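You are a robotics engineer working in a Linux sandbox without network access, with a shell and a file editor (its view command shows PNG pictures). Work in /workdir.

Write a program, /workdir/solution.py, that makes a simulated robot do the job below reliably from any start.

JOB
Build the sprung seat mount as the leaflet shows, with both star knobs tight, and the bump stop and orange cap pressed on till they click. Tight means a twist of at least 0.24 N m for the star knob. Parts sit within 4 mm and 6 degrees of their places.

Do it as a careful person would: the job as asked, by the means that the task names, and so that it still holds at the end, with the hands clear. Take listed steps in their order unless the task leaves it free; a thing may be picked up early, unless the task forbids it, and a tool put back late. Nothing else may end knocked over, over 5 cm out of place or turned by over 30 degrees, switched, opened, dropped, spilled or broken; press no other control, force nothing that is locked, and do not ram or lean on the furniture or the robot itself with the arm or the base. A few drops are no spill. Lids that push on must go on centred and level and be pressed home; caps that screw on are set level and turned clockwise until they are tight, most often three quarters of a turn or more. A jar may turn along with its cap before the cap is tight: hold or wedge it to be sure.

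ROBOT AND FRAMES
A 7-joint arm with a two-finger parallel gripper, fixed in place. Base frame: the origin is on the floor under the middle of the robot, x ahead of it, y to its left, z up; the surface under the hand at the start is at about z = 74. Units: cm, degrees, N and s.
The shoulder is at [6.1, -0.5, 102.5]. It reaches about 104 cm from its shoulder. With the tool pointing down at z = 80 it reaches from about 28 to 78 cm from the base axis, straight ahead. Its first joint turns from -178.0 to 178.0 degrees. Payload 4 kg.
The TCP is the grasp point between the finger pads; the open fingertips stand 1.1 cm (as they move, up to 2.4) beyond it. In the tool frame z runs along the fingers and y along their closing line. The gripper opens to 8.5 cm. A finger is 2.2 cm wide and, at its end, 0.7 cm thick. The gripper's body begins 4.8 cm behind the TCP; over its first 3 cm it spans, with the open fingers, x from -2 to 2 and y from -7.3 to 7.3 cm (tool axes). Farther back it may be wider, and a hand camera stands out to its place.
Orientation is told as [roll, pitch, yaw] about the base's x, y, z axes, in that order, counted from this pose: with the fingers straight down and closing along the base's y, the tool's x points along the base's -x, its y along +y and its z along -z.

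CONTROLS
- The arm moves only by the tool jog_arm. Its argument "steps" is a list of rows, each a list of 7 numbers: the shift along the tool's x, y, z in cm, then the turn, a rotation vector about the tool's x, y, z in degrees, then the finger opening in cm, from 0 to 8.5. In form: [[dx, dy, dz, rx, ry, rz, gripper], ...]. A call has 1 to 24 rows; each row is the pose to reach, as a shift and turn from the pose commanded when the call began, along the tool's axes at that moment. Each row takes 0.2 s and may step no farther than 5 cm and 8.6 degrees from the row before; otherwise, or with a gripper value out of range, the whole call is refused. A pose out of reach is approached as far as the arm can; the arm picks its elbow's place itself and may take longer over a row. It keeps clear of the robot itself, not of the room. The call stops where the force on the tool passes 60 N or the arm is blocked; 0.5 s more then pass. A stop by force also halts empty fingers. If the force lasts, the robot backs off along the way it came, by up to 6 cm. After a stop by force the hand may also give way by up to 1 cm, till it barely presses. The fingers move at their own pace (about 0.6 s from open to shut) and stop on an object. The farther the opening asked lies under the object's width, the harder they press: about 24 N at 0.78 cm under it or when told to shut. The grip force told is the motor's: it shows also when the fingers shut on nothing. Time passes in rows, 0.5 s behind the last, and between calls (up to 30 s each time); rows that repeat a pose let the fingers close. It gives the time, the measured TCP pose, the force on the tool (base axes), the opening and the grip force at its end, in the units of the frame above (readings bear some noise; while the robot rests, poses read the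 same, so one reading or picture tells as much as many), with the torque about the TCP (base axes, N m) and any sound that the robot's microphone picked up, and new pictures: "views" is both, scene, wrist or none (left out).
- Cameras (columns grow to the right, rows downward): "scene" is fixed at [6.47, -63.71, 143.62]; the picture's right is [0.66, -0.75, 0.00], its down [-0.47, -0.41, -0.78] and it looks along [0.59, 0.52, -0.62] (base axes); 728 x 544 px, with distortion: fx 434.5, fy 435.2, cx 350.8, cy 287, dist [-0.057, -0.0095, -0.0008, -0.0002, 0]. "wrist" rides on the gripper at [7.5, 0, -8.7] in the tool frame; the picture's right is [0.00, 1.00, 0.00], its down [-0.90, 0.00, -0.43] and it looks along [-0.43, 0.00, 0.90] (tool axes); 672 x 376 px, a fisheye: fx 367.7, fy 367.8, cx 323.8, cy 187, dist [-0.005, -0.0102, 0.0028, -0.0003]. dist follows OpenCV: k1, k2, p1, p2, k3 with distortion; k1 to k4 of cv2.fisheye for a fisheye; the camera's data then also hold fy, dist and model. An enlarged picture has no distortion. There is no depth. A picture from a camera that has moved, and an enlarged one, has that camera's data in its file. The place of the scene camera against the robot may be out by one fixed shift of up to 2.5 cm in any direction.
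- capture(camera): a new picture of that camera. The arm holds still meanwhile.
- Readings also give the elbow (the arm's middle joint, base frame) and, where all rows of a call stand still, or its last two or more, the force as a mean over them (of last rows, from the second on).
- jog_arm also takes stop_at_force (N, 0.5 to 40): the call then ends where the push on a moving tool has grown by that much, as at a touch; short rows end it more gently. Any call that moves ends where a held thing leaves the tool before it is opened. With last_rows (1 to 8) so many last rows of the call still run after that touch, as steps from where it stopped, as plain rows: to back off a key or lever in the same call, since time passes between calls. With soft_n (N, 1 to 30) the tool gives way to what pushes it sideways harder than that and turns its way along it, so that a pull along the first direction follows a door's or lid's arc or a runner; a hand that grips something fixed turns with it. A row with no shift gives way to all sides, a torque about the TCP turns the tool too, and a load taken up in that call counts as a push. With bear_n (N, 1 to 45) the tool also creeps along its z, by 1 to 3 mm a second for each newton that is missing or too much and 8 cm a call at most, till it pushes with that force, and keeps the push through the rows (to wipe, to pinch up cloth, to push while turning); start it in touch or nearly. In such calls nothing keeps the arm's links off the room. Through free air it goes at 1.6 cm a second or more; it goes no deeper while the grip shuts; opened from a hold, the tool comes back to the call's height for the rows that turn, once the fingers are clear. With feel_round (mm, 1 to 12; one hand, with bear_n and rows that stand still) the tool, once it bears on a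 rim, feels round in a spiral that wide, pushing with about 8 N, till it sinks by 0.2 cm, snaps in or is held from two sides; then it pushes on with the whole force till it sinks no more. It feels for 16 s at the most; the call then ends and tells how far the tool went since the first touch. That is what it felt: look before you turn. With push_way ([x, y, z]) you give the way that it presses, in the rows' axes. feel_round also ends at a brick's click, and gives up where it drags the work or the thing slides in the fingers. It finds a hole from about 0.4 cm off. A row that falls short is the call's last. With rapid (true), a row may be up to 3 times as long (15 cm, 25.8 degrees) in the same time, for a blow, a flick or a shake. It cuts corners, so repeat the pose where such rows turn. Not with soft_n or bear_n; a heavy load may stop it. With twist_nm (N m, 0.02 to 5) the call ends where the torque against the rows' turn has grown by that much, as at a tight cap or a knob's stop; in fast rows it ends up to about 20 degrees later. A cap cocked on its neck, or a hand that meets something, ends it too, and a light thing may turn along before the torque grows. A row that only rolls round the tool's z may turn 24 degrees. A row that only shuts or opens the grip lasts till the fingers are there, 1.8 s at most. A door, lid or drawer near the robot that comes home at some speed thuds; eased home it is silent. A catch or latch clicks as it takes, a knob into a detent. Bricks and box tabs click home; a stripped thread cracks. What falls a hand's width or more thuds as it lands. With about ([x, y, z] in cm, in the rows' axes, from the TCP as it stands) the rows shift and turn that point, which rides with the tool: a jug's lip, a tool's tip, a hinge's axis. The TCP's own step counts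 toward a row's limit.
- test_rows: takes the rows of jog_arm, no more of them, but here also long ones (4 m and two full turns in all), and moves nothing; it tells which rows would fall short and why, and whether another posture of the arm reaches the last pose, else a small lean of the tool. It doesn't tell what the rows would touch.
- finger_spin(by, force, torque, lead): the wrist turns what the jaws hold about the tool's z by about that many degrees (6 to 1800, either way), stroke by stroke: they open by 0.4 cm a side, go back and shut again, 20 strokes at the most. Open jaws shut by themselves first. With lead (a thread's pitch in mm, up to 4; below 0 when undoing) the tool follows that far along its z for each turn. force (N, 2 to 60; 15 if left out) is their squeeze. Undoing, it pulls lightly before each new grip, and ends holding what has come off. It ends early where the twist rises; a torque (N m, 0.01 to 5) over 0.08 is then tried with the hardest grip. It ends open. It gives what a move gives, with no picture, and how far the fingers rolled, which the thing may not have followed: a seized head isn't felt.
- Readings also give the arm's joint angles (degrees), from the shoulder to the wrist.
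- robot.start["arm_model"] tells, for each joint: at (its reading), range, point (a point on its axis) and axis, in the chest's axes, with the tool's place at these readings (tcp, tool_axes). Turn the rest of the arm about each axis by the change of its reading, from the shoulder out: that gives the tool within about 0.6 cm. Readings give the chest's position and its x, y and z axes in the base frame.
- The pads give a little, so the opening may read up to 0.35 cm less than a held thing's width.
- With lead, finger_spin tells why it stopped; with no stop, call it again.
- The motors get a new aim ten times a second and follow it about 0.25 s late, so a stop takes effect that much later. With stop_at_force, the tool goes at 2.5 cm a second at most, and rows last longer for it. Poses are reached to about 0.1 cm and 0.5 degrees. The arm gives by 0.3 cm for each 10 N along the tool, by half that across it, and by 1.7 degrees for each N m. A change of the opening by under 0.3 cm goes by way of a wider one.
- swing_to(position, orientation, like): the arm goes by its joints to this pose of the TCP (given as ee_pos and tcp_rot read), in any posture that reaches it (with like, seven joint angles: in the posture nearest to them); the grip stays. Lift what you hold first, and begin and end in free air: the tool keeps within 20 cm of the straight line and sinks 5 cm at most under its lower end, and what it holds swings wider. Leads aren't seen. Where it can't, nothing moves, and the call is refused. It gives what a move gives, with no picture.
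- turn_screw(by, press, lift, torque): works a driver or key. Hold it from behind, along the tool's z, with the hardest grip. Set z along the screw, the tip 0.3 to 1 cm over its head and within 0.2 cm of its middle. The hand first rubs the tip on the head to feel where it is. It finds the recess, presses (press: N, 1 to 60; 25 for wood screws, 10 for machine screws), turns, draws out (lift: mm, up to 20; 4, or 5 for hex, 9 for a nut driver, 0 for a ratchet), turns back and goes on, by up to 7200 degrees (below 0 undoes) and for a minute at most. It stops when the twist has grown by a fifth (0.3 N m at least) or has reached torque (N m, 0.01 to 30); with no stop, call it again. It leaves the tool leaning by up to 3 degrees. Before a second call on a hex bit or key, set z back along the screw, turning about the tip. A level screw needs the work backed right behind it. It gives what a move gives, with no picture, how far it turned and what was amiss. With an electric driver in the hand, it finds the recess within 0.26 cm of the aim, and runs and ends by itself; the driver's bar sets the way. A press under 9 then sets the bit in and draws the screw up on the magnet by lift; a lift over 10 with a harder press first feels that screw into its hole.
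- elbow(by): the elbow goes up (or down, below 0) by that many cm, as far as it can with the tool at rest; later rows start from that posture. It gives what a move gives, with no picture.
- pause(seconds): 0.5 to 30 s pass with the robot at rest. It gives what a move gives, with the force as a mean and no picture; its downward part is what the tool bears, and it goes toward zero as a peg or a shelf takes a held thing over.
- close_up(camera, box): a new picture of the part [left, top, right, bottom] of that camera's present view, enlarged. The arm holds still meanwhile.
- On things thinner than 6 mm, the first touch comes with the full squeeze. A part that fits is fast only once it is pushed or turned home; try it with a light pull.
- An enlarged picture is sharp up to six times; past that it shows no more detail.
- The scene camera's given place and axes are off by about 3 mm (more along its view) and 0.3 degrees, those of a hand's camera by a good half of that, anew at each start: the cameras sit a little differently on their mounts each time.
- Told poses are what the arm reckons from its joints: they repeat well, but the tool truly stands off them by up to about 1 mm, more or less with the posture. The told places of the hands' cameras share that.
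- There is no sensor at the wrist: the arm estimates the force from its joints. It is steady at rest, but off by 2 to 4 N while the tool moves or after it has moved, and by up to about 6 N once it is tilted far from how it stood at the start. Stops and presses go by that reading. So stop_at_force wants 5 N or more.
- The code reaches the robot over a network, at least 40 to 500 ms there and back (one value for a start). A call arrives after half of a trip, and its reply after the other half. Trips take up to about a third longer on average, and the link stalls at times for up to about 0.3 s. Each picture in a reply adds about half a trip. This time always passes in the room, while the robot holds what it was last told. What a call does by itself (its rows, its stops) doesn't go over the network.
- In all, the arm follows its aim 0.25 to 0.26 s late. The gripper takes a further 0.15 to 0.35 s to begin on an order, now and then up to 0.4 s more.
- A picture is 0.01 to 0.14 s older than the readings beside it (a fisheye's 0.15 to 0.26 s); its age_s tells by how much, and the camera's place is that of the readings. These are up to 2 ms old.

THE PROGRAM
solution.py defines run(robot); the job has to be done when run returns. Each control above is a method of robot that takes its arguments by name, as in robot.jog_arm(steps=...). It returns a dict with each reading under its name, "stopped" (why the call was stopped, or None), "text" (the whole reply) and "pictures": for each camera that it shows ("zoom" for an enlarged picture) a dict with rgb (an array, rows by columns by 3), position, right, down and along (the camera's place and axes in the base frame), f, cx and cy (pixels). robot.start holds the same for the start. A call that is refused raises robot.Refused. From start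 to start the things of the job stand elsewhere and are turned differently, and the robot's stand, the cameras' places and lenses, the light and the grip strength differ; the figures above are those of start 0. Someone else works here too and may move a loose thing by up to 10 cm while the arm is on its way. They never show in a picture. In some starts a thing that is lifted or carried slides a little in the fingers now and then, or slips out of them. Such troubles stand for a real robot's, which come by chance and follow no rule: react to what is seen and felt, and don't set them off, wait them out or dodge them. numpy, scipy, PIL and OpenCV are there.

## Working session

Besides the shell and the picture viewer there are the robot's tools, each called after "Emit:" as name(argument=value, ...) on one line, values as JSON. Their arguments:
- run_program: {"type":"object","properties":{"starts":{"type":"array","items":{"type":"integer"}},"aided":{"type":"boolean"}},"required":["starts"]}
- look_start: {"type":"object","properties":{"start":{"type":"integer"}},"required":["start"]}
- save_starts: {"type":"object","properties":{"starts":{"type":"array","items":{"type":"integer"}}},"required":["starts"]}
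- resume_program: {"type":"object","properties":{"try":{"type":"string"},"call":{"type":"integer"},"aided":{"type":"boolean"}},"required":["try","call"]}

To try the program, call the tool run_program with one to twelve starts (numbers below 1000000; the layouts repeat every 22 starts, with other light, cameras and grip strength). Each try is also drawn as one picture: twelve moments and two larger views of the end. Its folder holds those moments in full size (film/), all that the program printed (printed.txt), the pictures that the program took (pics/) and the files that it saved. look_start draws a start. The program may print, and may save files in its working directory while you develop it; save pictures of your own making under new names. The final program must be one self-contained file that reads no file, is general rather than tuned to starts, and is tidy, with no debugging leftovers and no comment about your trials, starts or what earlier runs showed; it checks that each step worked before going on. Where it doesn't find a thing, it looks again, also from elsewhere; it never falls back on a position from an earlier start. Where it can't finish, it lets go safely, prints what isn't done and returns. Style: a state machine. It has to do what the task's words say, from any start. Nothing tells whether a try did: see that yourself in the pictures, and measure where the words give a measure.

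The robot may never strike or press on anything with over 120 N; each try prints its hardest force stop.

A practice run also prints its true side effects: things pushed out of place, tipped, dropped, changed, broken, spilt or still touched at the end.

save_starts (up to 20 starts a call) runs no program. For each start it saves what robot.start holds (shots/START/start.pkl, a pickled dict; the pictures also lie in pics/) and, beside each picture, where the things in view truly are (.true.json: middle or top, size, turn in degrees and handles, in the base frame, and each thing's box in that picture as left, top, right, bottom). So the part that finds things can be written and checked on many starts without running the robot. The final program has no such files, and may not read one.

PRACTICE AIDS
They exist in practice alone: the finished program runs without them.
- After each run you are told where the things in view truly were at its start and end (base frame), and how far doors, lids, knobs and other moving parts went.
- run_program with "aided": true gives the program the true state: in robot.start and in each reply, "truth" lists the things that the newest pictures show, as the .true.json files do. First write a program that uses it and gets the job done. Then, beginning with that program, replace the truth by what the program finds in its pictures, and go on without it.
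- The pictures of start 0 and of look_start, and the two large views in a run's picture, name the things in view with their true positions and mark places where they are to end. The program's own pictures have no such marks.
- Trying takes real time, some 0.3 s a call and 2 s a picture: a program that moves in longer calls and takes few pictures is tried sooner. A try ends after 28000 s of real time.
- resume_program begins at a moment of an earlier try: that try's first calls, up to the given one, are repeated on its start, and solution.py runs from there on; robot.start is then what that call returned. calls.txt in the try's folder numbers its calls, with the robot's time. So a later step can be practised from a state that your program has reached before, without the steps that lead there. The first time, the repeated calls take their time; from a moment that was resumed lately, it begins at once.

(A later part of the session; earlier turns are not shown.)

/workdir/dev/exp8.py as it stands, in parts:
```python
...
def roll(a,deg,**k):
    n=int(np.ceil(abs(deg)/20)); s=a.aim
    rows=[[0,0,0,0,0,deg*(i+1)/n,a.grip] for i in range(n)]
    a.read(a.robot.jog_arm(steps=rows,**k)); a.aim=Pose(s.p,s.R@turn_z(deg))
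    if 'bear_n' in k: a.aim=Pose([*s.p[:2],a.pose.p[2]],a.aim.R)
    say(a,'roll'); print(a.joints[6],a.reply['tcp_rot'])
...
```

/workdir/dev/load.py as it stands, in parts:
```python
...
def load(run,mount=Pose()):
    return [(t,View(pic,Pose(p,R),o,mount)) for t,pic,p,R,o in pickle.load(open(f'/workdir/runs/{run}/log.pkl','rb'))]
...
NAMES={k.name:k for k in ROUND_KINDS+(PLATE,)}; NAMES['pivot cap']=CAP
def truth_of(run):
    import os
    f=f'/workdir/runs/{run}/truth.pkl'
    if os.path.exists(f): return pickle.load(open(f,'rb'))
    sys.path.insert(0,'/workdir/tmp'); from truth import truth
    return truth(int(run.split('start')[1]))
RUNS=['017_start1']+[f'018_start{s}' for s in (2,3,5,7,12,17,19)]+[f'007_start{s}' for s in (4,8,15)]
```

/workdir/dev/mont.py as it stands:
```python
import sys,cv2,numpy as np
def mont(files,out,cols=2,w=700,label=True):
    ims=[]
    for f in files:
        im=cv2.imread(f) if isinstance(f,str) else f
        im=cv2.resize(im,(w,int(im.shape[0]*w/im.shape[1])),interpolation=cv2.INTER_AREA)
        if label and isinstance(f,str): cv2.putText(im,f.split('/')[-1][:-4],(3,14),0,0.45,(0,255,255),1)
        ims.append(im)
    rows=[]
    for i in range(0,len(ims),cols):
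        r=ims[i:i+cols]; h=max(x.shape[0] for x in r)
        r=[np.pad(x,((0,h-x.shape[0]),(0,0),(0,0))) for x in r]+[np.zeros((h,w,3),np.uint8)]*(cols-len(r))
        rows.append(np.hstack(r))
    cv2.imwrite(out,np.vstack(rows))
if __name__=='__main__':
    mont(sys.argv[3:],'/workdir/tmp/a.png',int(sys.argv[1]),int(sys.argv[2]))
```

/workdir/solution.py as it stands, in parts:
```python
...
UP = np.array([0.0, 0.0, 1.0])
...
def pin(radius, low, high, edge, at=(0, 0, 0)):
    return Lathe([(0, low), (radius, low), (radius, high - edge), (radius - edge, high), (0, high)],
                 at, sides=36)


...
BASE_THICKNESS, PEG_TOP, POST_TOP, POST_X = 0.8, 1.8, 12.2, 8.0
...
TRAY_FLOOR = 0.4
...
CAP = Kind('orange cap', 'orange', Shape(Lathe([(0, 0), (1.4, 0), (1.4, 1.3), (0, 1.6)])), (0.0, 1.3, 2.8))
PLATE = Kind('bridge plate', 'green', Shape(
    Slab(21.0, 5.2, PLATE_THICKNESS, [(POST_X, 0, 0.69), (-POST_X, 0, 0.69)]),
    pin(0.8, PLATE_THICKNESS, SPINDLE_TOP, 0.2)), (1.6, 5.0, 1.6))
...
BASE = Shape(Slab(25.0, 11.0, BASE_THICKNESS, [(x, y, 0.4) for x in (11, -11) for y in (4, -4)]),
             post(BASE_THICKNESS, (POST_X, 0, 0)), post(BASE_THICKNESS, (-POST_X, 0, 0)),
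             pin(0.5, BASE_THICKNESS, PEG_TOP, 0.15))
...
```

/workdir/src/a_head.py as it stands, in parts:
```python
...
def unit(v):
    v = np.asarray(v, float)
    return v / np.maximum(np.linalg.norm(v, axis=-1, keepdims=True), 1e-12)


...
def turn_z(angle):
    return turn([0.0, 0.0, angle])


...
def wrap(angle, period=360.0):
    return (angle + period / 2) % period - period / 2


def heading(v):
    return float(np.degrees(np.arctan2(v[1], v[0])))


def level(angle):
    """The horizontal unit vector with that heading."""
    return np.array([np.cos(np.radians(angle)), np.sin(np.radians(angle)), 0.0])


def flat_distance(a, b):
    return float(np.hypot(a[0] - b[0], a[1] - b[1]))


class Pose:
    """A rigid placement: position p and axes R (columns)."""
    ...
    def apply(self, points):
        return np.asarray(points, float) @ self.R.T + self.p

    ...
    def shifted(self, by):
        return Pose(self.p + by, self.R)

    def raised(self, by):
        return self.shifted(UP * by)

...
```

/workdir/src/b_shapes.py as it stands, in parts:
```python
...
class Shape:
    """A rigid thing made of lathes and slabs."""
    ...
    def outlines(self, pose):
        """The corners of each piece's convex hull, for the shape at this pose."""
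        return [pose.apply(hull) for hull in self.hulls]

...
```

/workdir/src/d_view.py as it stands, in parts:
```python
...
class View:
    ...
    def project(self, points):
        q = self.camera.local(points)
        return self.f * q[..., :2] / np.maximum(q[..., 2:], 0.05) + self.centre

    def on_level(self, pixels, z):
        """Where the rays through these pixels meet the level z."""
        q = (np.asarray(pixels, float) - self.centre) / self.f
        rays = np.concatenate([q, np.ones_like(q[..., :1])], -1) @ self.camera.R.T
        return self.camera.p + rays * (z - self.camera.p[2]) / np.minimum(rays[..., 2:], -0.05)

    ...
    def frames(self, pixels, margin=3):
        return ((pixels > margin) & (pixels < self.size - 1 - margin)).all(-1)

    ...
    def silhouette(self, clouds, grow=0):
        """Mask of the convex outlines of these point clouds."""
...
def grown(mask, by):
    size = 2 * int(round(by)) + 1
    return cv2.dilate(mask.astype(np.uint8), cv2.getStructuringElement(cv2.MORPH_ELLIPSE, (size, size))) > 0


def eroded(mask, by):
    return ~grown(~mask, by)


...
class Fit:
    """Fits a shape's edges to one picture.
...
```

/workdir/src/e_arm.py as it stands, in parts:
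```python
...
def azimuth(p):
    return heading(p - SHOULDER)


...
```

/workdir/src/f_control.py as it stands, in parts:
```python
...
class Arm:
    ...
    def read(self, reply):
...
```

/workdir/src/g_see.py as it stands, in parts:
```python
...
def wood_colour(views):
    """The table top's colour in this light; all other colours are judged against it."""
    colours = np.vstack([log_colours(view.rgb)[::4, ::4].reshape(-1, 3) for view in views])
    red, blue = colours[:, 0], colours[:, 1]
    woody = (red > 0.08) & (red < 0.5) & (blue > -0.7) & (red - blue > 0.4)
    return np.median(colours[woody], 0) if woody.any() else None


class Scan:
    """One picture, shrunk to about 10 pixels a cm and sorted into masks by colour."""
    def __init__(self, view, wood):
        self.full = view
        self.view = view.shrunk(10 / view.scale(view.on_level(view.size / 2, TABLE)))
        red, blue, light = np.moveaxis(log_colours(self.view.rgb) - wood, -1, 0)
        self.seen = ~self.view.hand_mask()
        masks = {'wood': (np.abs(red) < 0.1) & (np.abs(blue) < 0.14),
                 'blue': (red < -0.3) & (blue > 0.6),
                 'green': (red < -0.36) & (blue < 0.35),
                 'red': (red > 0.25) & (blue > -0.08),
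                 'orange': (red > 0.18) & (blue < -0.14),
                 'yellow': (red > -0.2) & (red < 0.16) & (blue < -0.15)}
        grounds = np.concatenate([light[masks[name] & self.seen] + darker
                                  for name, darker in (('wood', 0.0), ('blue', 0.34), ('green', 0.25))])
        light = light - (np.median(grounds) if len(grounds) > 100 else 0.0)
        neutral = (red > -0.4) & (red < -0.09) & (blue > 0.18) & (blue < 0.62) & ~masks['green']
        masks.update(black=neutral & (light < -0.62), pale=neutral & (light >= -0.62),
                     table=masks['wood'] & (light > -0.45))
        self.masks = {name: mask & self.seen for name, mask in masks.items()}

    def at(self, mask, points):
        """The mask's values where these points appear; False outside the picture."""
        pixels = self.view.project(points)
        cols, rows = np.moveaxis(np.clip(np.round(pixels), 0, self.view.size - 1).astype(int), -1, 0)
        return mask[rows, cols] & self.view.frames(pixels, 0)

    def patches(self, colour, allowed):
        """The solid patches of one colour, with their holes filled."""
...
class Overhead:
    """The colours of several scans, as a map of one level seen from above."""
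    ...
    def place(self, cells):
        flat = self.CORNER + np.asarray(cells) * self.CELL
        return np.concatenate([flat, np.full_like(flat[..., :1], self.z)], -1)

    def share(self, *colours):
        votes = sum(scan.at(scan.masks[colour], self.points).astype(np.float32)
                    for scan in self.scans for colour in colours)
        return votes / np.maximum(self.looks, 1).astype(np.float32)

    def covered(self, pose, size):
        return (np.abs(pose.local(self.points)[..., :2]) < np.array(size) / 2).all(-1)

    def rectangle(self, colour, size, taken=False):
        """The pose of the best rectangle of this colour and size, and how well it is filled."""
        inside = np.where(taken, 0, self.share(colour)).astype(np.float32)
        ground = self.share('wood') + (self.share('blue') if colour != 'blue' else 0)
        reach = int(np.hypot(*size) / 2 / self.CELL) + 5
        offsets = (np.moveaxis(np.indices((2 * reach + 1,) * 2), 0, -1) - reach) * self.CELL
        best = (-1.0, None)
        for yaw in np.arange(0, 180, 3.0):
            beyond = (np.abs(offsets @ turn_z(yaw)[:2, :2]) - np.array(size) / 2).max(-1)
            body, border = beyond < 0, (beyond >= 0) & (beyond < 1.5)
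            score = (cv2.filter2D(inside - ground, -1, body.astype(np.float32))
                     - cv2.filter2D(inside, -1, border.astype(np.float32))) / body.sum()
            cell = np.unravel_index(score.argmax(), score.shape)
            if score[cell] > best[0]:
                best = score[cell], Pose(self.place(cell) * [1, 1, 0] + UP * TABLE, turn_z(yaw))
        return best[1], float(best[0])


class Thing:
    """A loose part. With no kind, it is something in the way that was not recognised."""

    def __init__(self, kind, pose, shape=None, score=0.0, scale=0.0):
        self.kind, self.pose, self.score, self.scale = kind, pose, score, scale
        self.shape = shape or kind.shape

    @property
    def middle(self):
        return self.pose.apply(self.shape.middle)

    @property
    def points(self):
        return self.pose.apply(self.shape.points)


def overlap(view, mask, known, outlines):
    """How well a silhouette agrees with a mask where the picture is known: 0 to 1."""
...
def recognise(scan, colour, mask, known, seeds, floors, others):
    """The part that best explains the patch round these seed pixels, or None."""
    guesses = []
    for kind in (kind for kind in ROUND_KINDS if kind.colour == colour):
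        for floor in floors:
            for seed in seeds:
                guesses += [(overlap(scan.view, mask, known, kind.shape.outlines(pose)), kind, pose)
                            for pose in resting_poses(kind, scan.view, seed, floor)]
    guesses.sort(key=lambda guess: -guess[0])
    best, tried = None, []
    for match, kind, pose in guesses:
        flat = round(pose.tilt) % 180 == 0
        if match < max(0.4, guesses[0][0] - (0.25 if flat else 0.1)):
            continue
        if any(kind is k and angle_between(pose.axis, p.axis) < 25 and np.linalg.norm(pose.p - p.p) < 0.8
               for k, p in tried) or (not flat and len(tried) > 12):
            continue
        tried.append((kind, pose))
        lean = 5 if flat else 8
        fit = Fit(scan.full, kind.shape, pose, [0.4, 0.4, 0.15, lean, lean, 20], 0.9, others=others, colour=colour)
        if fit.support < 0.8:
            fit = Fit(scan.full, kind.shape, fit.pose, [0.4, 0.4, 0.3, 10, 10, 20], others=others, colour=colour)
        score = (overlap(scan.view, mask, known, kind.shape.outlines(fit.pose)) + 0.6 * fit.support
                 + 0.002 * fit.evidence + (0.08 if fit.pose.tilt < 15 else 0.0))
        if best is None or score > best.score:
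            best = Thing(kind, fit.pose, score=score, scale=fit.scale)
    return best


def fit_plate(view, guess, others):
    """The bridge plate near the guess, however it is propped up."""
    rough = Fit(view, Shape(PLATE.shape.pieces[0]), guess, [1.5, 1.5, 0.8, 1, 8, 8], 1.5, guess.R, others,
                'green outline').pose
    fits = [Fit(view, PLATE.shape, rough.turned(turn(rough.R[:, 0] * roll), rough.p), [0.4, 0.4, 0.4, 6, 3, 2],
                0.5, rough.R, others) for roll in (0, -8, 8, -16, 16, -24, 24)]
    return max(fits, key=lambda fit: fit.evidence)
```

View /workdir/tmp/a.png

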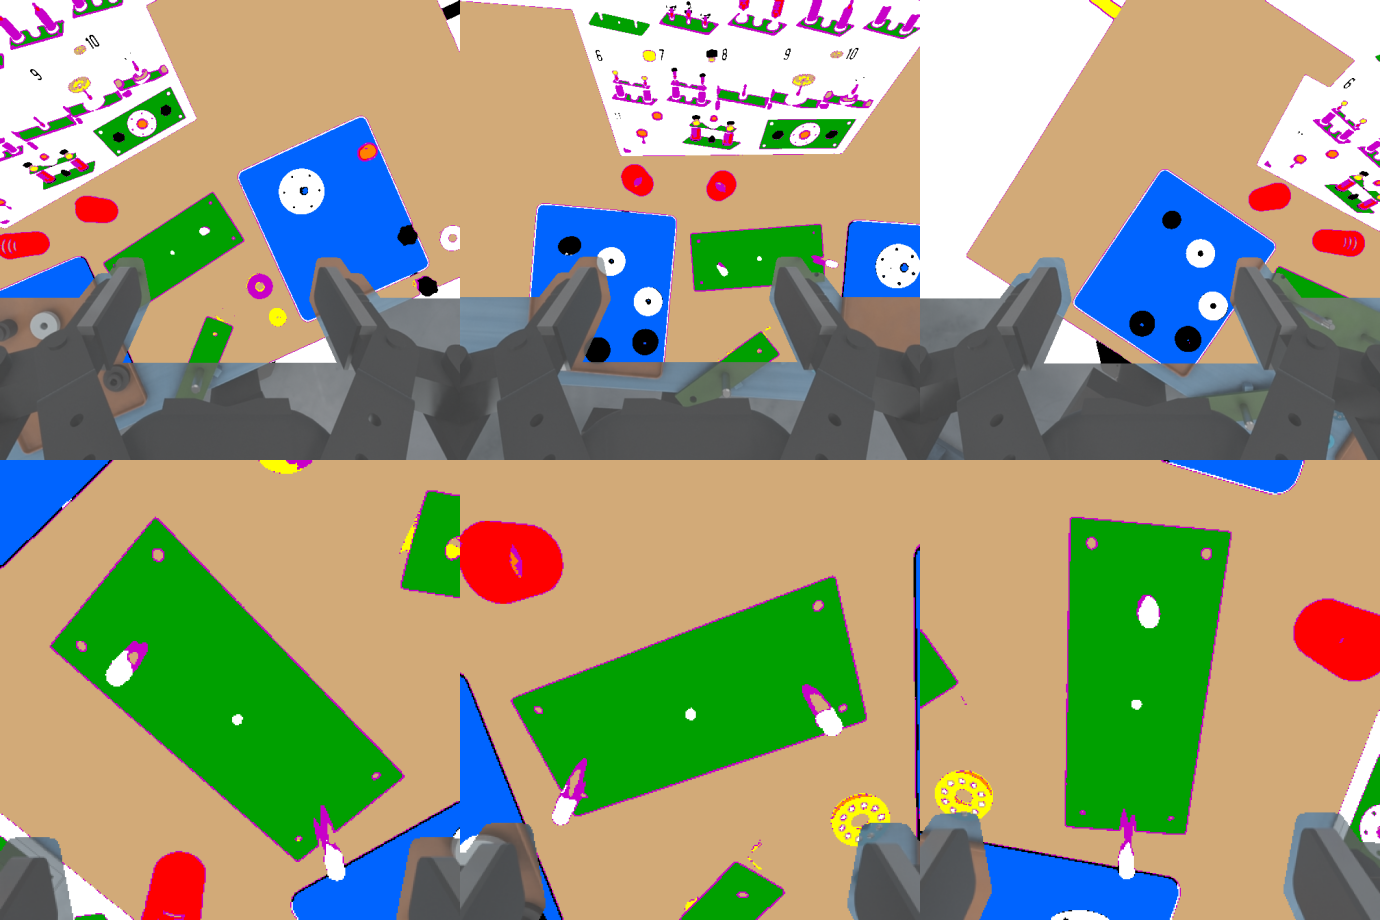

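```bash
cd /workdir && python - <<'EOF'
s=open('src/g_see.py').read()
s=s.replace("""'yellow': (red > -0.2) & (red < 0.16) & (blue < -0.15)}""","""'yellow': (red > -0.33) & (red < 0.16) & (blue < np.where(red < -0.1, 0.08, -0.15))}""")
a=s.index('    def covered('); b=s.index('class Thing')
s=s[:a]+'''    def covered(self, pose, size):
        return (np.abs(pose.local(self.points)[..., :2]) < np.array(size) / 2).all(-1)

    def rectangle(self, inside, outside, size, yaws=range(0, 180, 3), open_back=False):
        """The pose of the rectangle that best parts inside from outside, and how well it is filled."""
        reach = int(np.hypot(*size) / 2 / self.CELL) + 5
        offsets = (np.moveaxis(np.indices((2 * reach + 1,) * 2), 0, -1) - reach) * self.CELL
        field = (inside - outside).astype(np.float32)
        best = (-np.inf, None)
        for yaw in yaws:
            local = offsets @ turn_z(yaw)[:2, :2]
            beyond = (np.abs(local) - np.array(size) / 2).max(-1)
            border = (beyond >= 0) & (beyond < 1.5) & ~(open_back & (local[..., 1] > size[1] / 2))
            score = cv2.filter2D(field, -1, (beyond < 0).astype(np.float32) - border)
            cell = np.unravel_index(score.argmax(), score.shape)
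            if score[cell] > best[0]:
                best = score[cell], Pose([*self.place(cell)[:2], TABLE], turn_z(yaw))
        return best[1], float(field[self.covered(best[1], size)].mean())


'''+s[b:]
s=s.replace('''    def __init__(self, kind, pose, shape=None, score=0.0, scale=0.0):
        self.kind, self.pose, self.score, self.scale = kind, pose, score, scale
        self.shape = shape or kind.shape
''','''    def __init__(self, kind, pose, score=0.0, shape=None, colour=None):
        self.kind, self.pose, self.score = kind, pose, score
        self.shape, self.colour = shape or kind.shape, colour or kind.colour
        self.detail = 0.0
''')
s=s.replace("best = Thing(kind, fit.pose, score=score, scale=fit.scale)","best = Thing(kind, fit.pose, score)")
open('src/g_see.py','w').write(s)
EOF
cat > src/h_world.py <<'EOF'


class World:
    """What is known about the table. built holds the mounted parts, with poses in the base's frame."""
    RECOGNISED = 0.95

    def __init__(self):
        self.wood = self.table = self.leaflet = self.base = None
        self.trays, self.loose, self.built, self.snags = [], [], [], []

    # ---- what stands where

    def assembly(self):
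        if self.base is None:
            return []
        return [(BASE, self.base)] + [(thing.shape, self.base @ thing.pose) for thing in self.built]

    def solids(self, without=None):
        return self.assembly() + [(t.shape, t.pose) for t in self.loose if t is not without and t.kind]

    def near(self, point, distance, without=None):
        return [(shape, pose) for shape, pose in self.solids(without)
                if flat_distance(pose.p, point) < distance + shape.span]

    def platforms(self):
        """The level surfaces above the table top, highest first, as (pose, size, height)."""
        slabs = [(pose, 2 * shape.pieces[0].half, pose.p[2] + shape.pieces[0].thickness)
                 for shape, pose in self.solids() if shape in (BASE, PLATE.shape)]
        slabs += [(tray, np.array(TRAY_SIZE) - 2 * RIM_WIDTH, TABLE + TRAY_FLOOR) for tray in self.trays]
        return sorted(slabs, key=lambda slab: -slab[2])

    def floors_behind(self, view, pixel):
        """The heights of the surfaces that a thing seen at this pixel may lie on."""
        heights = [z for pose, size, z in self.platforms()
                   if (np.abs(pose.local(view.on_level(pixel, z + 0.8))[:2]) < size / 2).all()]
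        return heights + [TABLE] if not heights or heights[-1] > TABLE + 1 else heights

    def floor_under(self, point):
        return max([TABLE] + [z for pose, size, z in self.platforms()
                              if z < point[2] and (np.abs(pose.local(point)[:2]) < size / 2).all()])

    def edge_distance(self, point):
        """How far the point is inside the table's outline."""
        return cv2.pointPolygonTest(self.table[:, :2].astype(np.float32), tuple(map(float, point[:2])), True)

    def leaflet_faces(self, wider=0.0):
        """Points on the leaflet's board and on its foot."""
        x = np.linspace(-1, 1, 46) * (LEAFLET_SIZE[0] / 2 + wider)
        up = np.array([0, np.sin(np.radians(LEAFLET_LEAN)), np.cos(np.radians(LEAFLET_LEAN))])
        return [self.leaflet.apply((x[:, None, None] * [1, 0, 0] + np.arange(length + 0.5)[:, None] * way)
                                   .reshape(-1, 3) + 0.3 * UP)
                for way, length in ((up, LEAFLET_SIZE[1]), (level(90), LEAFLET_FOOT))] if self.leaflet else []

    def rims(self):
        rings = []
        for inset in (0.0, RIM_WIDTH):
            corners = np.array([[1, 1], [-1, 1], [-1, -1], [1, -1], [1, 1]]) * (np.array(TRAY_SIZE) / 2 - inset)
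            ring = np.vstack([np.linspace(a, b, 80) for a, b in zip(corners, corners[1:])])
            rings += [np.c_[ring, np.full(len(ring), z)] for z in (RIM_HEIGHT, RIM_HEIGHT / 2)]
        return [tray.apply(np.vstack(rings)) for tray in self.trays]

    def obstacles(self, without=None):
        """Points on everything that the hand or its load must not touch."""
        clouds = [pose.apply(shape.points) for shape, pose in self.assembly()]
        clouds += [thing.points for thing in self.loose if thing is not without]
        return np.vstack(clouds + self.rims() + self.leaflet_faces(1.5) + self.snags)

    # ---- taking in pictures

    def survey(self, views):
        """Finds everything anew from pictures that cover the table."""
        self.wood = wood_colour(views) if self.wood is None else self.wood
        if self.wood is None:
            return
        scans = [Scan(view, self.wood) for view in views]
        ground = Overhead(scans, TABLE)
        regions, _ = ndimage.label(grown(eroded(ground.share('table', 'blue') > 0.45, 2), 4))
        if not regions.any():
            return
        top = (regions == np.bincount(regions[regions > 0]).argmax()) & (ground.share('table') > 0.45)
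        self.table = ground.points[top][ConvexHull(ground.points[top][:, :2]).vertices]
        on_table = np.zeros(top.shape, np.uint8)
        cv2.fillConvexPoly(on_table, cv2.convexHull(np.argwhere(top)[:, ::-1].astype(np.int32)), 1)
        self.find_leaflet(ground, on_table > 0)
        self.loose, self.snags = [], []
        self.find_trays(scans, on_table > 0)
        self.find_base(scans)
        self.find_plate(scans)
        for scan in sorted(scans, key=lambda scan: -scan.masks['table'].mean()):
            self.find_parts(scan)

    def find_leaflet(self, ground, on_table):
        facing = int(azimuth(self.table.mean(0))) - 90
        paper = (ground.looks > 0) * eroded(on_table, 3) * (1 - ground.share('wood', 'blue'))
        pose, filled = ground.rectangle(paper * (0.5 + ground.share('pale') / 2), ground.share('wood', 'blue'),
                                        (LEAFLET_SIZE[0] + 1, 5), range(facing - 60, facing + 60, 2), True)
        if filled > 0.5:
            self.leaflet = pose.shifted(-2.5 * pose.R[:, 1])

    def find_trays(self, scans, on_table):
        rims = Overhead(scans, TABLE + 1.0)
        blue, self.trays = rims.share('blue') * on_table, []
        for _ in range(2):
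            pose, filled = rims.rectangle(blue, rims.share('wood'), TRAY_SIZE)
            if filled > 0.4:
                blue = blue * ~rims.covered(pose, TRAY_SIZE)
                self.trays.append(self.fit_tray(self.best_view(scans, TRAY, pose), pose, 0.5))

    def fit_tray(self, view, pose, play):
        fit = Fit(view, TRAY, pose, [play, play, 0.02, 0.02, 0.02, 4 * play], play, others=self.near(pose.p, 20))
        return fit.pose if fit.evidence > 10 else pose

    @staticmethod
    def best_view(scans, shape, pose):
        points = pose.apply(shape.points)
        return max(scans, key=lambda scan: scan.at(scan.seen, points).mean() ** 4 * scan.full.scale(pose.p)).full

    def green_on_table(self, scans, z):
        """An overhead map, and its green apart from the leaflet's print."""
        overhead = Overhead(scans, z)
        green = overhead.share('green')
        if self.leaflet:
            local = self.leaflet.local(overhead.points)
            green = green * ~((local[..., 1] > -0.5) & (np.abs(local[..., 0]) < 22 + local[..., 1]))
        return overhead, green

    def find_base(self, scans):
        """Looks for the base anywhere in these pictures; True if it is there."""
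        overhead, green = self.green_on_table(scans, TABLE + BASE_THICKNESS)
        pose, filled = overhead.rectangle(green, overhead.share('wood', 'blue'), (25, 11))
        if filled < 0.35:
            return False
        if self.base is not None and pose.R[:, 0] @ self.base.R[:, 0] < 0:
            pose = Pose(pose.p, pose.R @ turn_z(180))
        view = self.best_view(scans, BASE, pose)
        fit = max((self.fit_base(view, Pose(pose.p, pose.R @ turn_z(yaw)), 2.0) for yaw in (0, -3, 3, -7, 7)),
                  key=lambda fit: fit.evidence)
        fit = self.fit_base(view, fit.pose, 0.3)
        if fit.support > 0.45:
            self.base = fit.pose
        return fit.support > 0.45

    def fit_base(self, view, guess, search, others=()):
        guess = Pose([*guess.p[:2], TABLE], turn_z(heading(guess.R[:, 0])))
        others = [(thing.shape, guess @ thing.pose) for thing in self.built] + list(others)
        return Fit(view, BASE, guess, [0.4, 0.4, 0.05, 0.1, 0.1, 2], search, others=others)

    def find_plate(self, scans):
        """Looks for the loose bridge plate in these pictures."""
        if any(thing.kind is PLATE for thing in self.built):
            return
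        overhead, green = self.green_on_table(scans, TABLE + 1.5)
        if self.base is not None:
            green = green * ~overhead.covered(self.base, (26.5, 12.5))
        pose, filled = overhead.rectangle(green, overhead.share('wood', 'blue'), (21, 5.2))
        if filled > 0.4:
            view = self.best_view(scans, PLATE.shape, pose)
            fit = fit_plate(view, pose.raised(0.9), self.assembly())
            plate = Thing(PLATE, fit.pose, 2 * fit.support)
            plate.detail = fit.scale * fit.seen ** 3
            self.loose = [thing for thing in self.loose if thing.kind is not PLATE] + [plate]

    def find_parts(self, scan):
        """Checks the loose parts against one picture, and adds those that are new in it."""
        view = scan.view
        hiding = self.leaflet_faces(1.0) + [
            outline for shape, pose in self.solids() if shape is BASE or shape is PLATE.shape
            for outline in shape.outlines(pose)[1:]]
        hiding += [outline for thing in self.built if thing.kind is not PLATE
                   for outline in thing.shape.outlines(self.base @ thing.pose)]
        clear = scan.seen & ~view.silhouette(hiding, 3)
        rows, cols = np.indices(clear.shape)
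        flat = view.on_level(np.stack([cols, rows], -1), TABLE)
        sides = unit(np.cross(UP, np.roll(self.table, -1, 0) - self.table))
        inside = np.min([(flat - corner) @ side for corner, side in zip(self.table, sides)], 0)
        for colour in ('red', 'orange', 'yellow', 'black', 'pale'):
            allowed = clear & (inside > (0.3 if colour in ('black', 'pale') else -6))
            mask = scan.patches(colour, allowed)
            known = allowed & (mask | ~grown(scan.masks['red'] | self.covering(scan), 2))
            self.loose = [thing for thing in self.loose
                          if thing.colour != colour or self.still_holds(scan, thing, mask, known)]
            self.add_parts(scan, colour, mask, known)

    def covering(self, scan):
        """Where the bridge plate shows, which may hide parts under it."""
        plates = [shape.outlines(pose)[0] for shape, pose in self.solids() if shape is PLATE.shape]
        return scan.view.silhouette(plates, 2) & scan.masks['green']

    @staticmethod
    def detail(scan, thing, known):
        """How well this picture shows the thing: its pixels a cm, less for what is hidden or aslant."""
        steep = unit(scan.view.camera.p - thing.middle)[2]
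        return scan.full.scale(thing.middle) * scan.at(known, thing.points).mean() ** 3 * steep

    def still_holds(self, scan, thing, mask, known):
        """False where the picture shows that the thing has gone, or shows it better than before."""
        visible = scan.at(known, thing.points).mean()
        if visible < 0.5:
            return True
        match = overlap(scan.view, mask, known, thing.shape.outlines(thing.pose))
        return (match > (0.6 if visible > 0.9 and thing.kind else 0.15)
                and self.detail(scan, thing, known) < 1.2 * thing.detail)

    def add_parts(self, scan, colour, mask, known):
        view = scan.view
        left = mask & ~view.silhouette([outline for thing in self.loose if thing.colour == colour
                                        for outline in thing.shape.outlines(thing.pose)], 4)
        for _ in range(10):
            depth = ndimage.distance_transform_edt(np.pad(left, 1))[1:-1, 1:-1]
            peak = np.array(np.unravel_index(depth.argmax(), depth.shape))
            floors = self.floors_behind(view, peak[::-1])
            scale = view.scale(view.on_level(peak[::-1], floors[0]))
            if depth.max() < 0.45 * scale:
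                return
            regions, _ = ndimage.label(left)
            patch = regions == regions[tuple(peak)]
            centre = np.argwhere(patch).mean(0)
            seeds = [centre[::-1]] + ([peak[::-1]] if np.linalg.norm(peak - centre) > 0.7 * scale else [])
            spot = view.on_level(seeds[0], floors[0] + 1)
            thing = None
            if 2.5 < patch.sum() / scale ** 2 < 150:
                thing = recognise(scan, colour, mask, known, seeds, floors, self.near(spot, 6))
            if thing is None or thing.score < self.RECOGNISED:
                radius = min(np.sqrt(patch.sum() / np.pi) / scale, 4.0)
                lump = Shape(pin(radius, 0, 7 if colour == 'red' else min(2 * radius, 3.0), 0.2))
                thing = Thing(None, Pose([*spot[:2], floors[0]]), 0.0, lump, colour)
                left &= ~patch
            else:
                left &= ~view.silhouette(thing.shape.outlines(thing.pose), 4)
            thing.detail = self.detail(scan, thing, known)
            if thing.kind or 2.5 < patch.sum() / scale ** 2 < 150:
                self.loose.append(thing)
EOF
cat > tmp/v7.py <<'EOF'
exec(open('/workdir/dev/load.py').read())
np.set_printoptions(precision=2)
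for run in sys.argv[1:] or RUNS:
    V=[v for t,v in load(run) if t in('','survey')][:6]; T=truth_of(run)
    t0=time.time(); w=World(); w.survey(V); dt=time.time()-t0
    pickle.dump((w.trays,w.leaflet,w.base,w.table,[(t.kind and t.kind.name,t.pose) for t in w.loose]),open(f'tmp/w_{run}.pkl','wb'))
    out=[]; used=set(); errs=[]; sc=[]
    for th in T:
        if th['name']=='mount base': out.append(f"base {flat_distance(w.base.p,th['centre']):.2f} {wrap(heading(w.base.R[:,0])-th['yaw'],180):.1f}"); continue
        if th['name'] not in NAMES: continue
        c=min(w.loose,key=lambda t:flat_distance(t.middle,th['centre'])); d=flat_distance(c.middle,th['centre'])
        if d<2: used.add(id(c))
        if d>.6 or c.kind is not NAMES[th['name']] or abs(c.pose.tilt-th['tilt'])>7: out.append(f"BAD {th['name']}{th['centre']} t{th['tilt']} -> {c.kind and c.kind.name} d{d:.1f} t{c.pose.tilt:.0f} s{c.score:.2f} q{c.detail:.1f}")
        else: errs.append(d); sc.append(c.score)
    out+=[f"EXTRA {t.kind and t.kind.name} {t.colour} {t.middle} s{t.score:.2f}" for t in w.loose if id(t) not in used and t.kind is not CAP]
    print(run,f'{dt:.0f}s trays {len(w.trays)} leaf',w.leaflet is not None,'caps',sum(t.kind is CAP for t in w.loose),f'err {max(errs):.2f} minscore {min(sc):.2f}',*out,sep=' | ')
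EOF
python tmp/v7.py
```

```text
017_start1 | 13s trays 2 leaf | True | caps | 1 | err 0.42 minscore 1.31 | base 0.31 0.1 | BAD rebound buffer[51.1, 6.5, 75.1] t0 -> rebound buffer d0.3 t9 s1.54 q7.6 | BAD star knob[73.1, 5.0, 75.8] t0 -> star knob d0.6 t2 s1.36 q6.4 | EXTRA rebound buffer yellow [13.44 92.73 75.53] s1.35
018_start2 | 15s trays 2 leaf | True | caps | 1 | err 0.34 minscore 1.33 | base 0.20 0.5 | BAD spring seat[11.2, 47.0, 75.3] t0 -> spring seat d0.1 t8 s1.55 q7.6 | BAD guide bush[24.3, 53.6, 75.3] t0 -> guide bush d0.4 t14 s1.60 q7.6 | EXTRA rebound buffer yellow [24.   95.3  75.56] s1.05 | EXTRA rebound buffer yellow [21.35 96.67 75.52] s1.27 | EXTRA None pale [89.08 39.65 74.96] s0.00 | EXTRA guide bush pale [82.68 11.3  75.77] s1.01 | EXTRA rebound buffer yellow [14.88 90.79 75.56] s1.02 | EXTRA rebound buffer yellow [16.57 88.94 75.48] s1.01
018_start3 | 12s trays 2 leaf | True | caps | 1 | err 0.46 minscore 1.37 | base 0.24 0.1 | BAD guide bush[36.4, 38.6, 75.3] t0 -> guide bush d0.2 t14 s1.59 q7.7 | EXTRA rebound buffer yellow [28.07 93.04 75.6 ] s1.32 | EXTRA None yellow [20.99 88.7  75.5 ] s0.00
018_start5 | 14s trays 2 leaf | True | caps | 1 | err 0.48 minscore 1.25 | base 0.14 0.0 | BAD rebound buffer[51.0, -33.6, 75.1] t0 -> rebound buffer d0.3 t9 s1.46 q7.5 | BAD guide bush[61.3, 19.3, 75.1] t9 -> guide bush d0.7 t26 s1.49 q7.3 | BAD rebound buffer[41.0, -23.7, 75.1] t0 -> rebound buffer d0.3 t10 s1.46 q7.4 | EXTRA seat flange pale [83.26 10.49 78.13] s1.08 | EXTRA None yellow [67.16 67.07 75.5 ] s0.00
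018_start7 | 12s trays 2 leaf | True | caps | 1 | err 0.56 minscore 1.34 | base 0.41 -0.0 | BAD guide bush[36.4, 58.7, 75.3] t0 -> guide bush d0.4 t15 s1.54 q7.5 | BAD guide bush[48.2, 53.9, 75.3] t0 -> guide bush d0.4 t33 s1.44 q7.3 | BAD rebound buffer[68.2, 37.2, 74.7] t0 -> rebound buffer d0.7 t4 s1.55 q6.0 | BAD ball cage[68.2, 2.1, 74.8] t0 -> ball cage d0.6 t2 s1.29 q6.4 | BAD star knob[62.9, -2.7, 75.4] t0 -> star knob d0.3 t171 s1.23 q7.7 | EXTRA guide bush pale [66.56 66.96 76.49] s1.16 | EXTRA rebound buffer yellow [20.49 91.61 75.53] s1.07
018_start12 | 11s trays 2 leaf | True | caps | 1 | err 0.43 minscore 1.29 | base 0.15 -0.4 | BAD rebound buffer[69.5, -1.6, 75.1] t0 -> rebound buffer d0.1 t10 s1.48 q7.5 | EXTRA rebound buffer yellow [13.56 92.43 75.5 ] s1.30
018_start17 | 14s trays 2 leaf | True | caps | 1 | err 0.38 minscore 1.46 | base 0.20 0.3 | BAD guide bush[50.2, 17.4, 75.3] t0 -> guide bush d0.1 t11 s1.55 q7.5 | BAD bridge plate[30.0, -5.1, 77.9] t7 -> spring seat d16.4 t3 s1.62 q6.9 | EXTRA bearing race pale [86.69 16.59 74.36] s1.06 | EXTRA None yellow [66.84 57.8  75.5 ] s0.00
018_start19 | 13s trays 2 leaf | True | caps | 1 | err 0.19 minscore 1.31 | base 0.02 -0.4 | BAD guide bush[33.4, 26.6, 74.9] t0 -> guide bush d0.3 t32 s1.41 q7.1 | BAD rebound buffer[49.2, 7.3, 74.7] t0 -> rebound buffer d0.2 t9 s1.58 q7.5 | EXTRA guide bush pale [66.99 65.83 76.3 ] s1.15 | EXTRA None yellow [17.93 91.34 75.5 ] s0.00
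007_start4 | 15s trays 2 leaf | True | caps | 1 | err 0.47 minscore 1.35 | base 0.39 0.4 | BAD ball cage[78.1, 21.6, 74.4] t0 -> ball cage d0.6 t2 s1.71 q6.8 | EXTRA bearing race pale [63.45 66.05 74.39] s1.07 | EXTRA rebound buffer yellow [18.47 86.96 75.48] s0.99 | EXTRA rebound buffer yellow [20.56 85.02 75.44] s1.01
007_start8 | 15s trays 2 leaf | True | caps | 1 | err 0.46 minscore 1.29 | base 0.36 -0.1 | BAD rebound buffer[63.9, -9.1, 75.1] t0 -> rebound buffer d0.3 t14 s1.43 q7.4 | EXTRA rebound buffer yellow [23.23 95.44 75.44] s1.24 | EXTRA bearing race pale [68.41 63.98 74.34] s1.03 | EXTRA None yellow [16.16 90.8  75.5 ] s0.00
007_start15 | 10s trays 2 leaf | True | caps | 1 | err 0.46 minscore 1.31 | base 0.17 0.5 | EXTRA seat flange pale [89.78 16.56 78.32] s1.09 | EXTRA None yellow [67.18 62.69 75.5 ] s0.00
```

```bash
cd /workdir && cat > tmp/v8.py <<'EOF'
exec(open('/workdir/dev/load.py').read())
np.set_printoptions(precision=2)
ims=[]
for run in RUNS:
    trays,leaf,base,table,loose=pickle.load(open(f'tmp/w_{run}.pkl','rb'))
    out=[]
    for name,pose in loose:
        if name not in ('bearing race','ball cage','rebound buffer','orange cap','spring seat','guide bush'): continue
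        r=NAMES[name].shape.radius
        for t in trays:
            d=np.array(TRAY_SIZE)/2-np.abs(t.local(pose.p)[:2])
            if d.min()>0 and d.max()-r<2.2: out.append(f'{name[-6:]} {d-r}')
            elif d.min()>0 and d.min()-r<.9: out.append(f'{name[-6:]} side {d.min()-r:.2f}')
    print(run,'leaf-base',leaf.local(base.p)[:2],out)
    if run in('018_start5','018_start12'):
        V=[v for t,v in load(run)][:6]
        w=World(); w.leaflet=leaf
        for v in V:
            px=v.project(leaf.p)
            if not v.frames(px,-40): continue
            im=v.rgb[:,:,::-1].copy()
            for f,c in zip(w.leaflet_faces(),((0,0,255),(255,0,0))):
                cv2.polylines(im,[cv2.convexHull(v.project(f).astype(np.int32))],True,c,1)
            ims.append(im[:400])
mont(ims[:6],'tmp/a.png',3,480)
EOF
python tmp/v8.py
```

```text
017_start1 leaf-base [  2.23 -17.44] ['g seat side 0.85', 'buffer [0.26 0.4 ]', 'g seat [0.57 0.39]']
018_start2 leaf-base [ -0.12 -19.34] ['g seat side 0.58']
018_start3 leaf-base [  8.05 -25.9 ] ['e bush side 0.78', 'e bush side -0.78', 'ge cap side 0.70']
018_start5 leaf-base [ -8.59 -21.58] ['l cage [0.27 1.23]']
018_start7 leaf-base [ -4.08 -15.42] ['e bush [0.4  0.18]', 'g race side 0.18']
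018_start12 leaf-base [ 11.53 -26.49] ['buffer side 0.78']
018_start17 leaf-base [  5.27 -19.76] []
018_start19 leaf-base [ -6.46 -19.76] []
007_start4 leaf-base [ -3.83 -21.79] []
007_start8 leaf-base [ -8.48 -17.04] ['g seat side 0.44']
007_start15 leaf-base [  1.96 -21.21] ['buffer side 0.52', 'e bush [0.21 1.98]']
```

View /workdir/tmp/a.png

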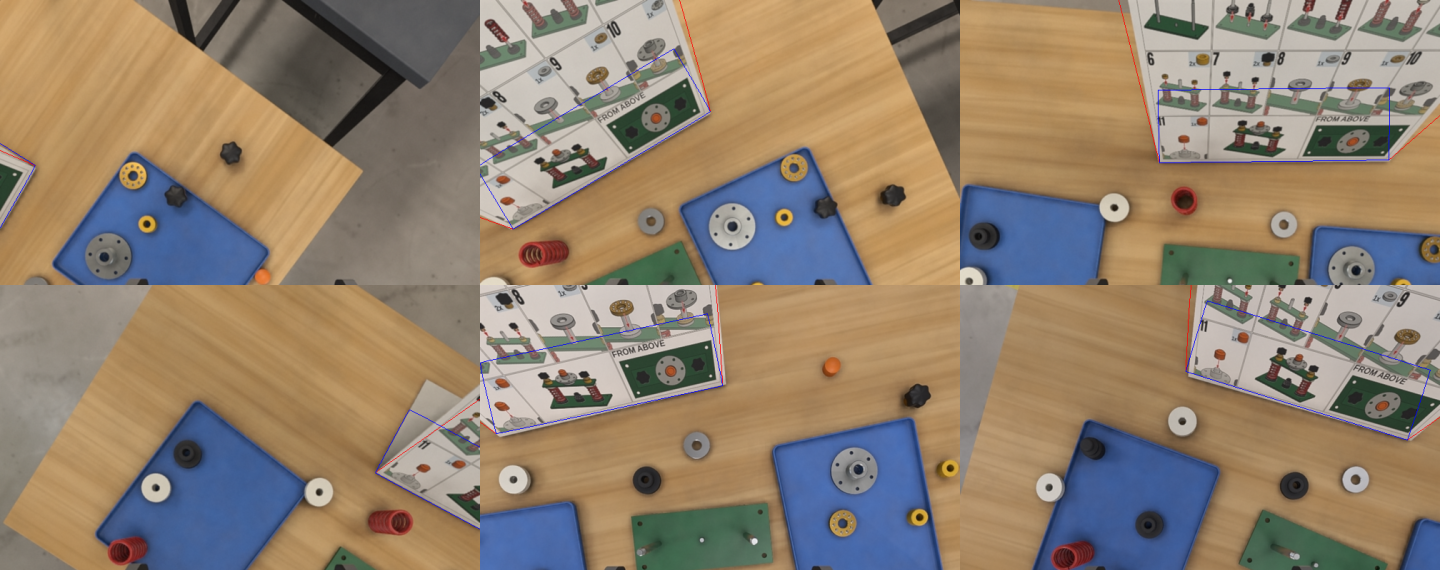

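```bash
cd /workdir && cat > tmp/v9.py <<'EOF'
exec(open('/workdir/dev/load.py').read())
for run in ('018_start5','018_start17','018_start19'):
    trays,leaf,base,table,loose=pickle.load(open(f'tmp/w_{run}.pkl','rb'))
    V=[v for t,v in load(run)][:6]; wood=wood_colour(V); S=[Scan(v,wood) for v in V]
    w=World(); w.leaflet=leaf; w.table=table; res=[]
    for LEAFLET_LEAN in (20,24,28,32,36,40):
        for LEAFLET_FOOT in (15,17,19,21):
            e=0
            for s in S:
                m=s.view.silhouette(w.leaflet_faces()); t=s.view.silhouette([table])&s.seen&grown(m,40)
                e+=(m&t&s.masks['wood']).sum()+(~m&t&s.masks['pale']).sum()
            res.append((int(e),LEAFLET_LEAN,LEAFLET_FOOT))
    print(sorted(res)[:3])
EOF
python tmp/v9.py
```

```text
[(2382, 28, 19), (2681, 32, 19), (3073, 28, 21)]
[(3571, 28, 19), (4028, 28, 17), (4243, 28, 21)]
[(2279, 32, 19), (2421, 28, 19), (2677, 32, 17)]
```

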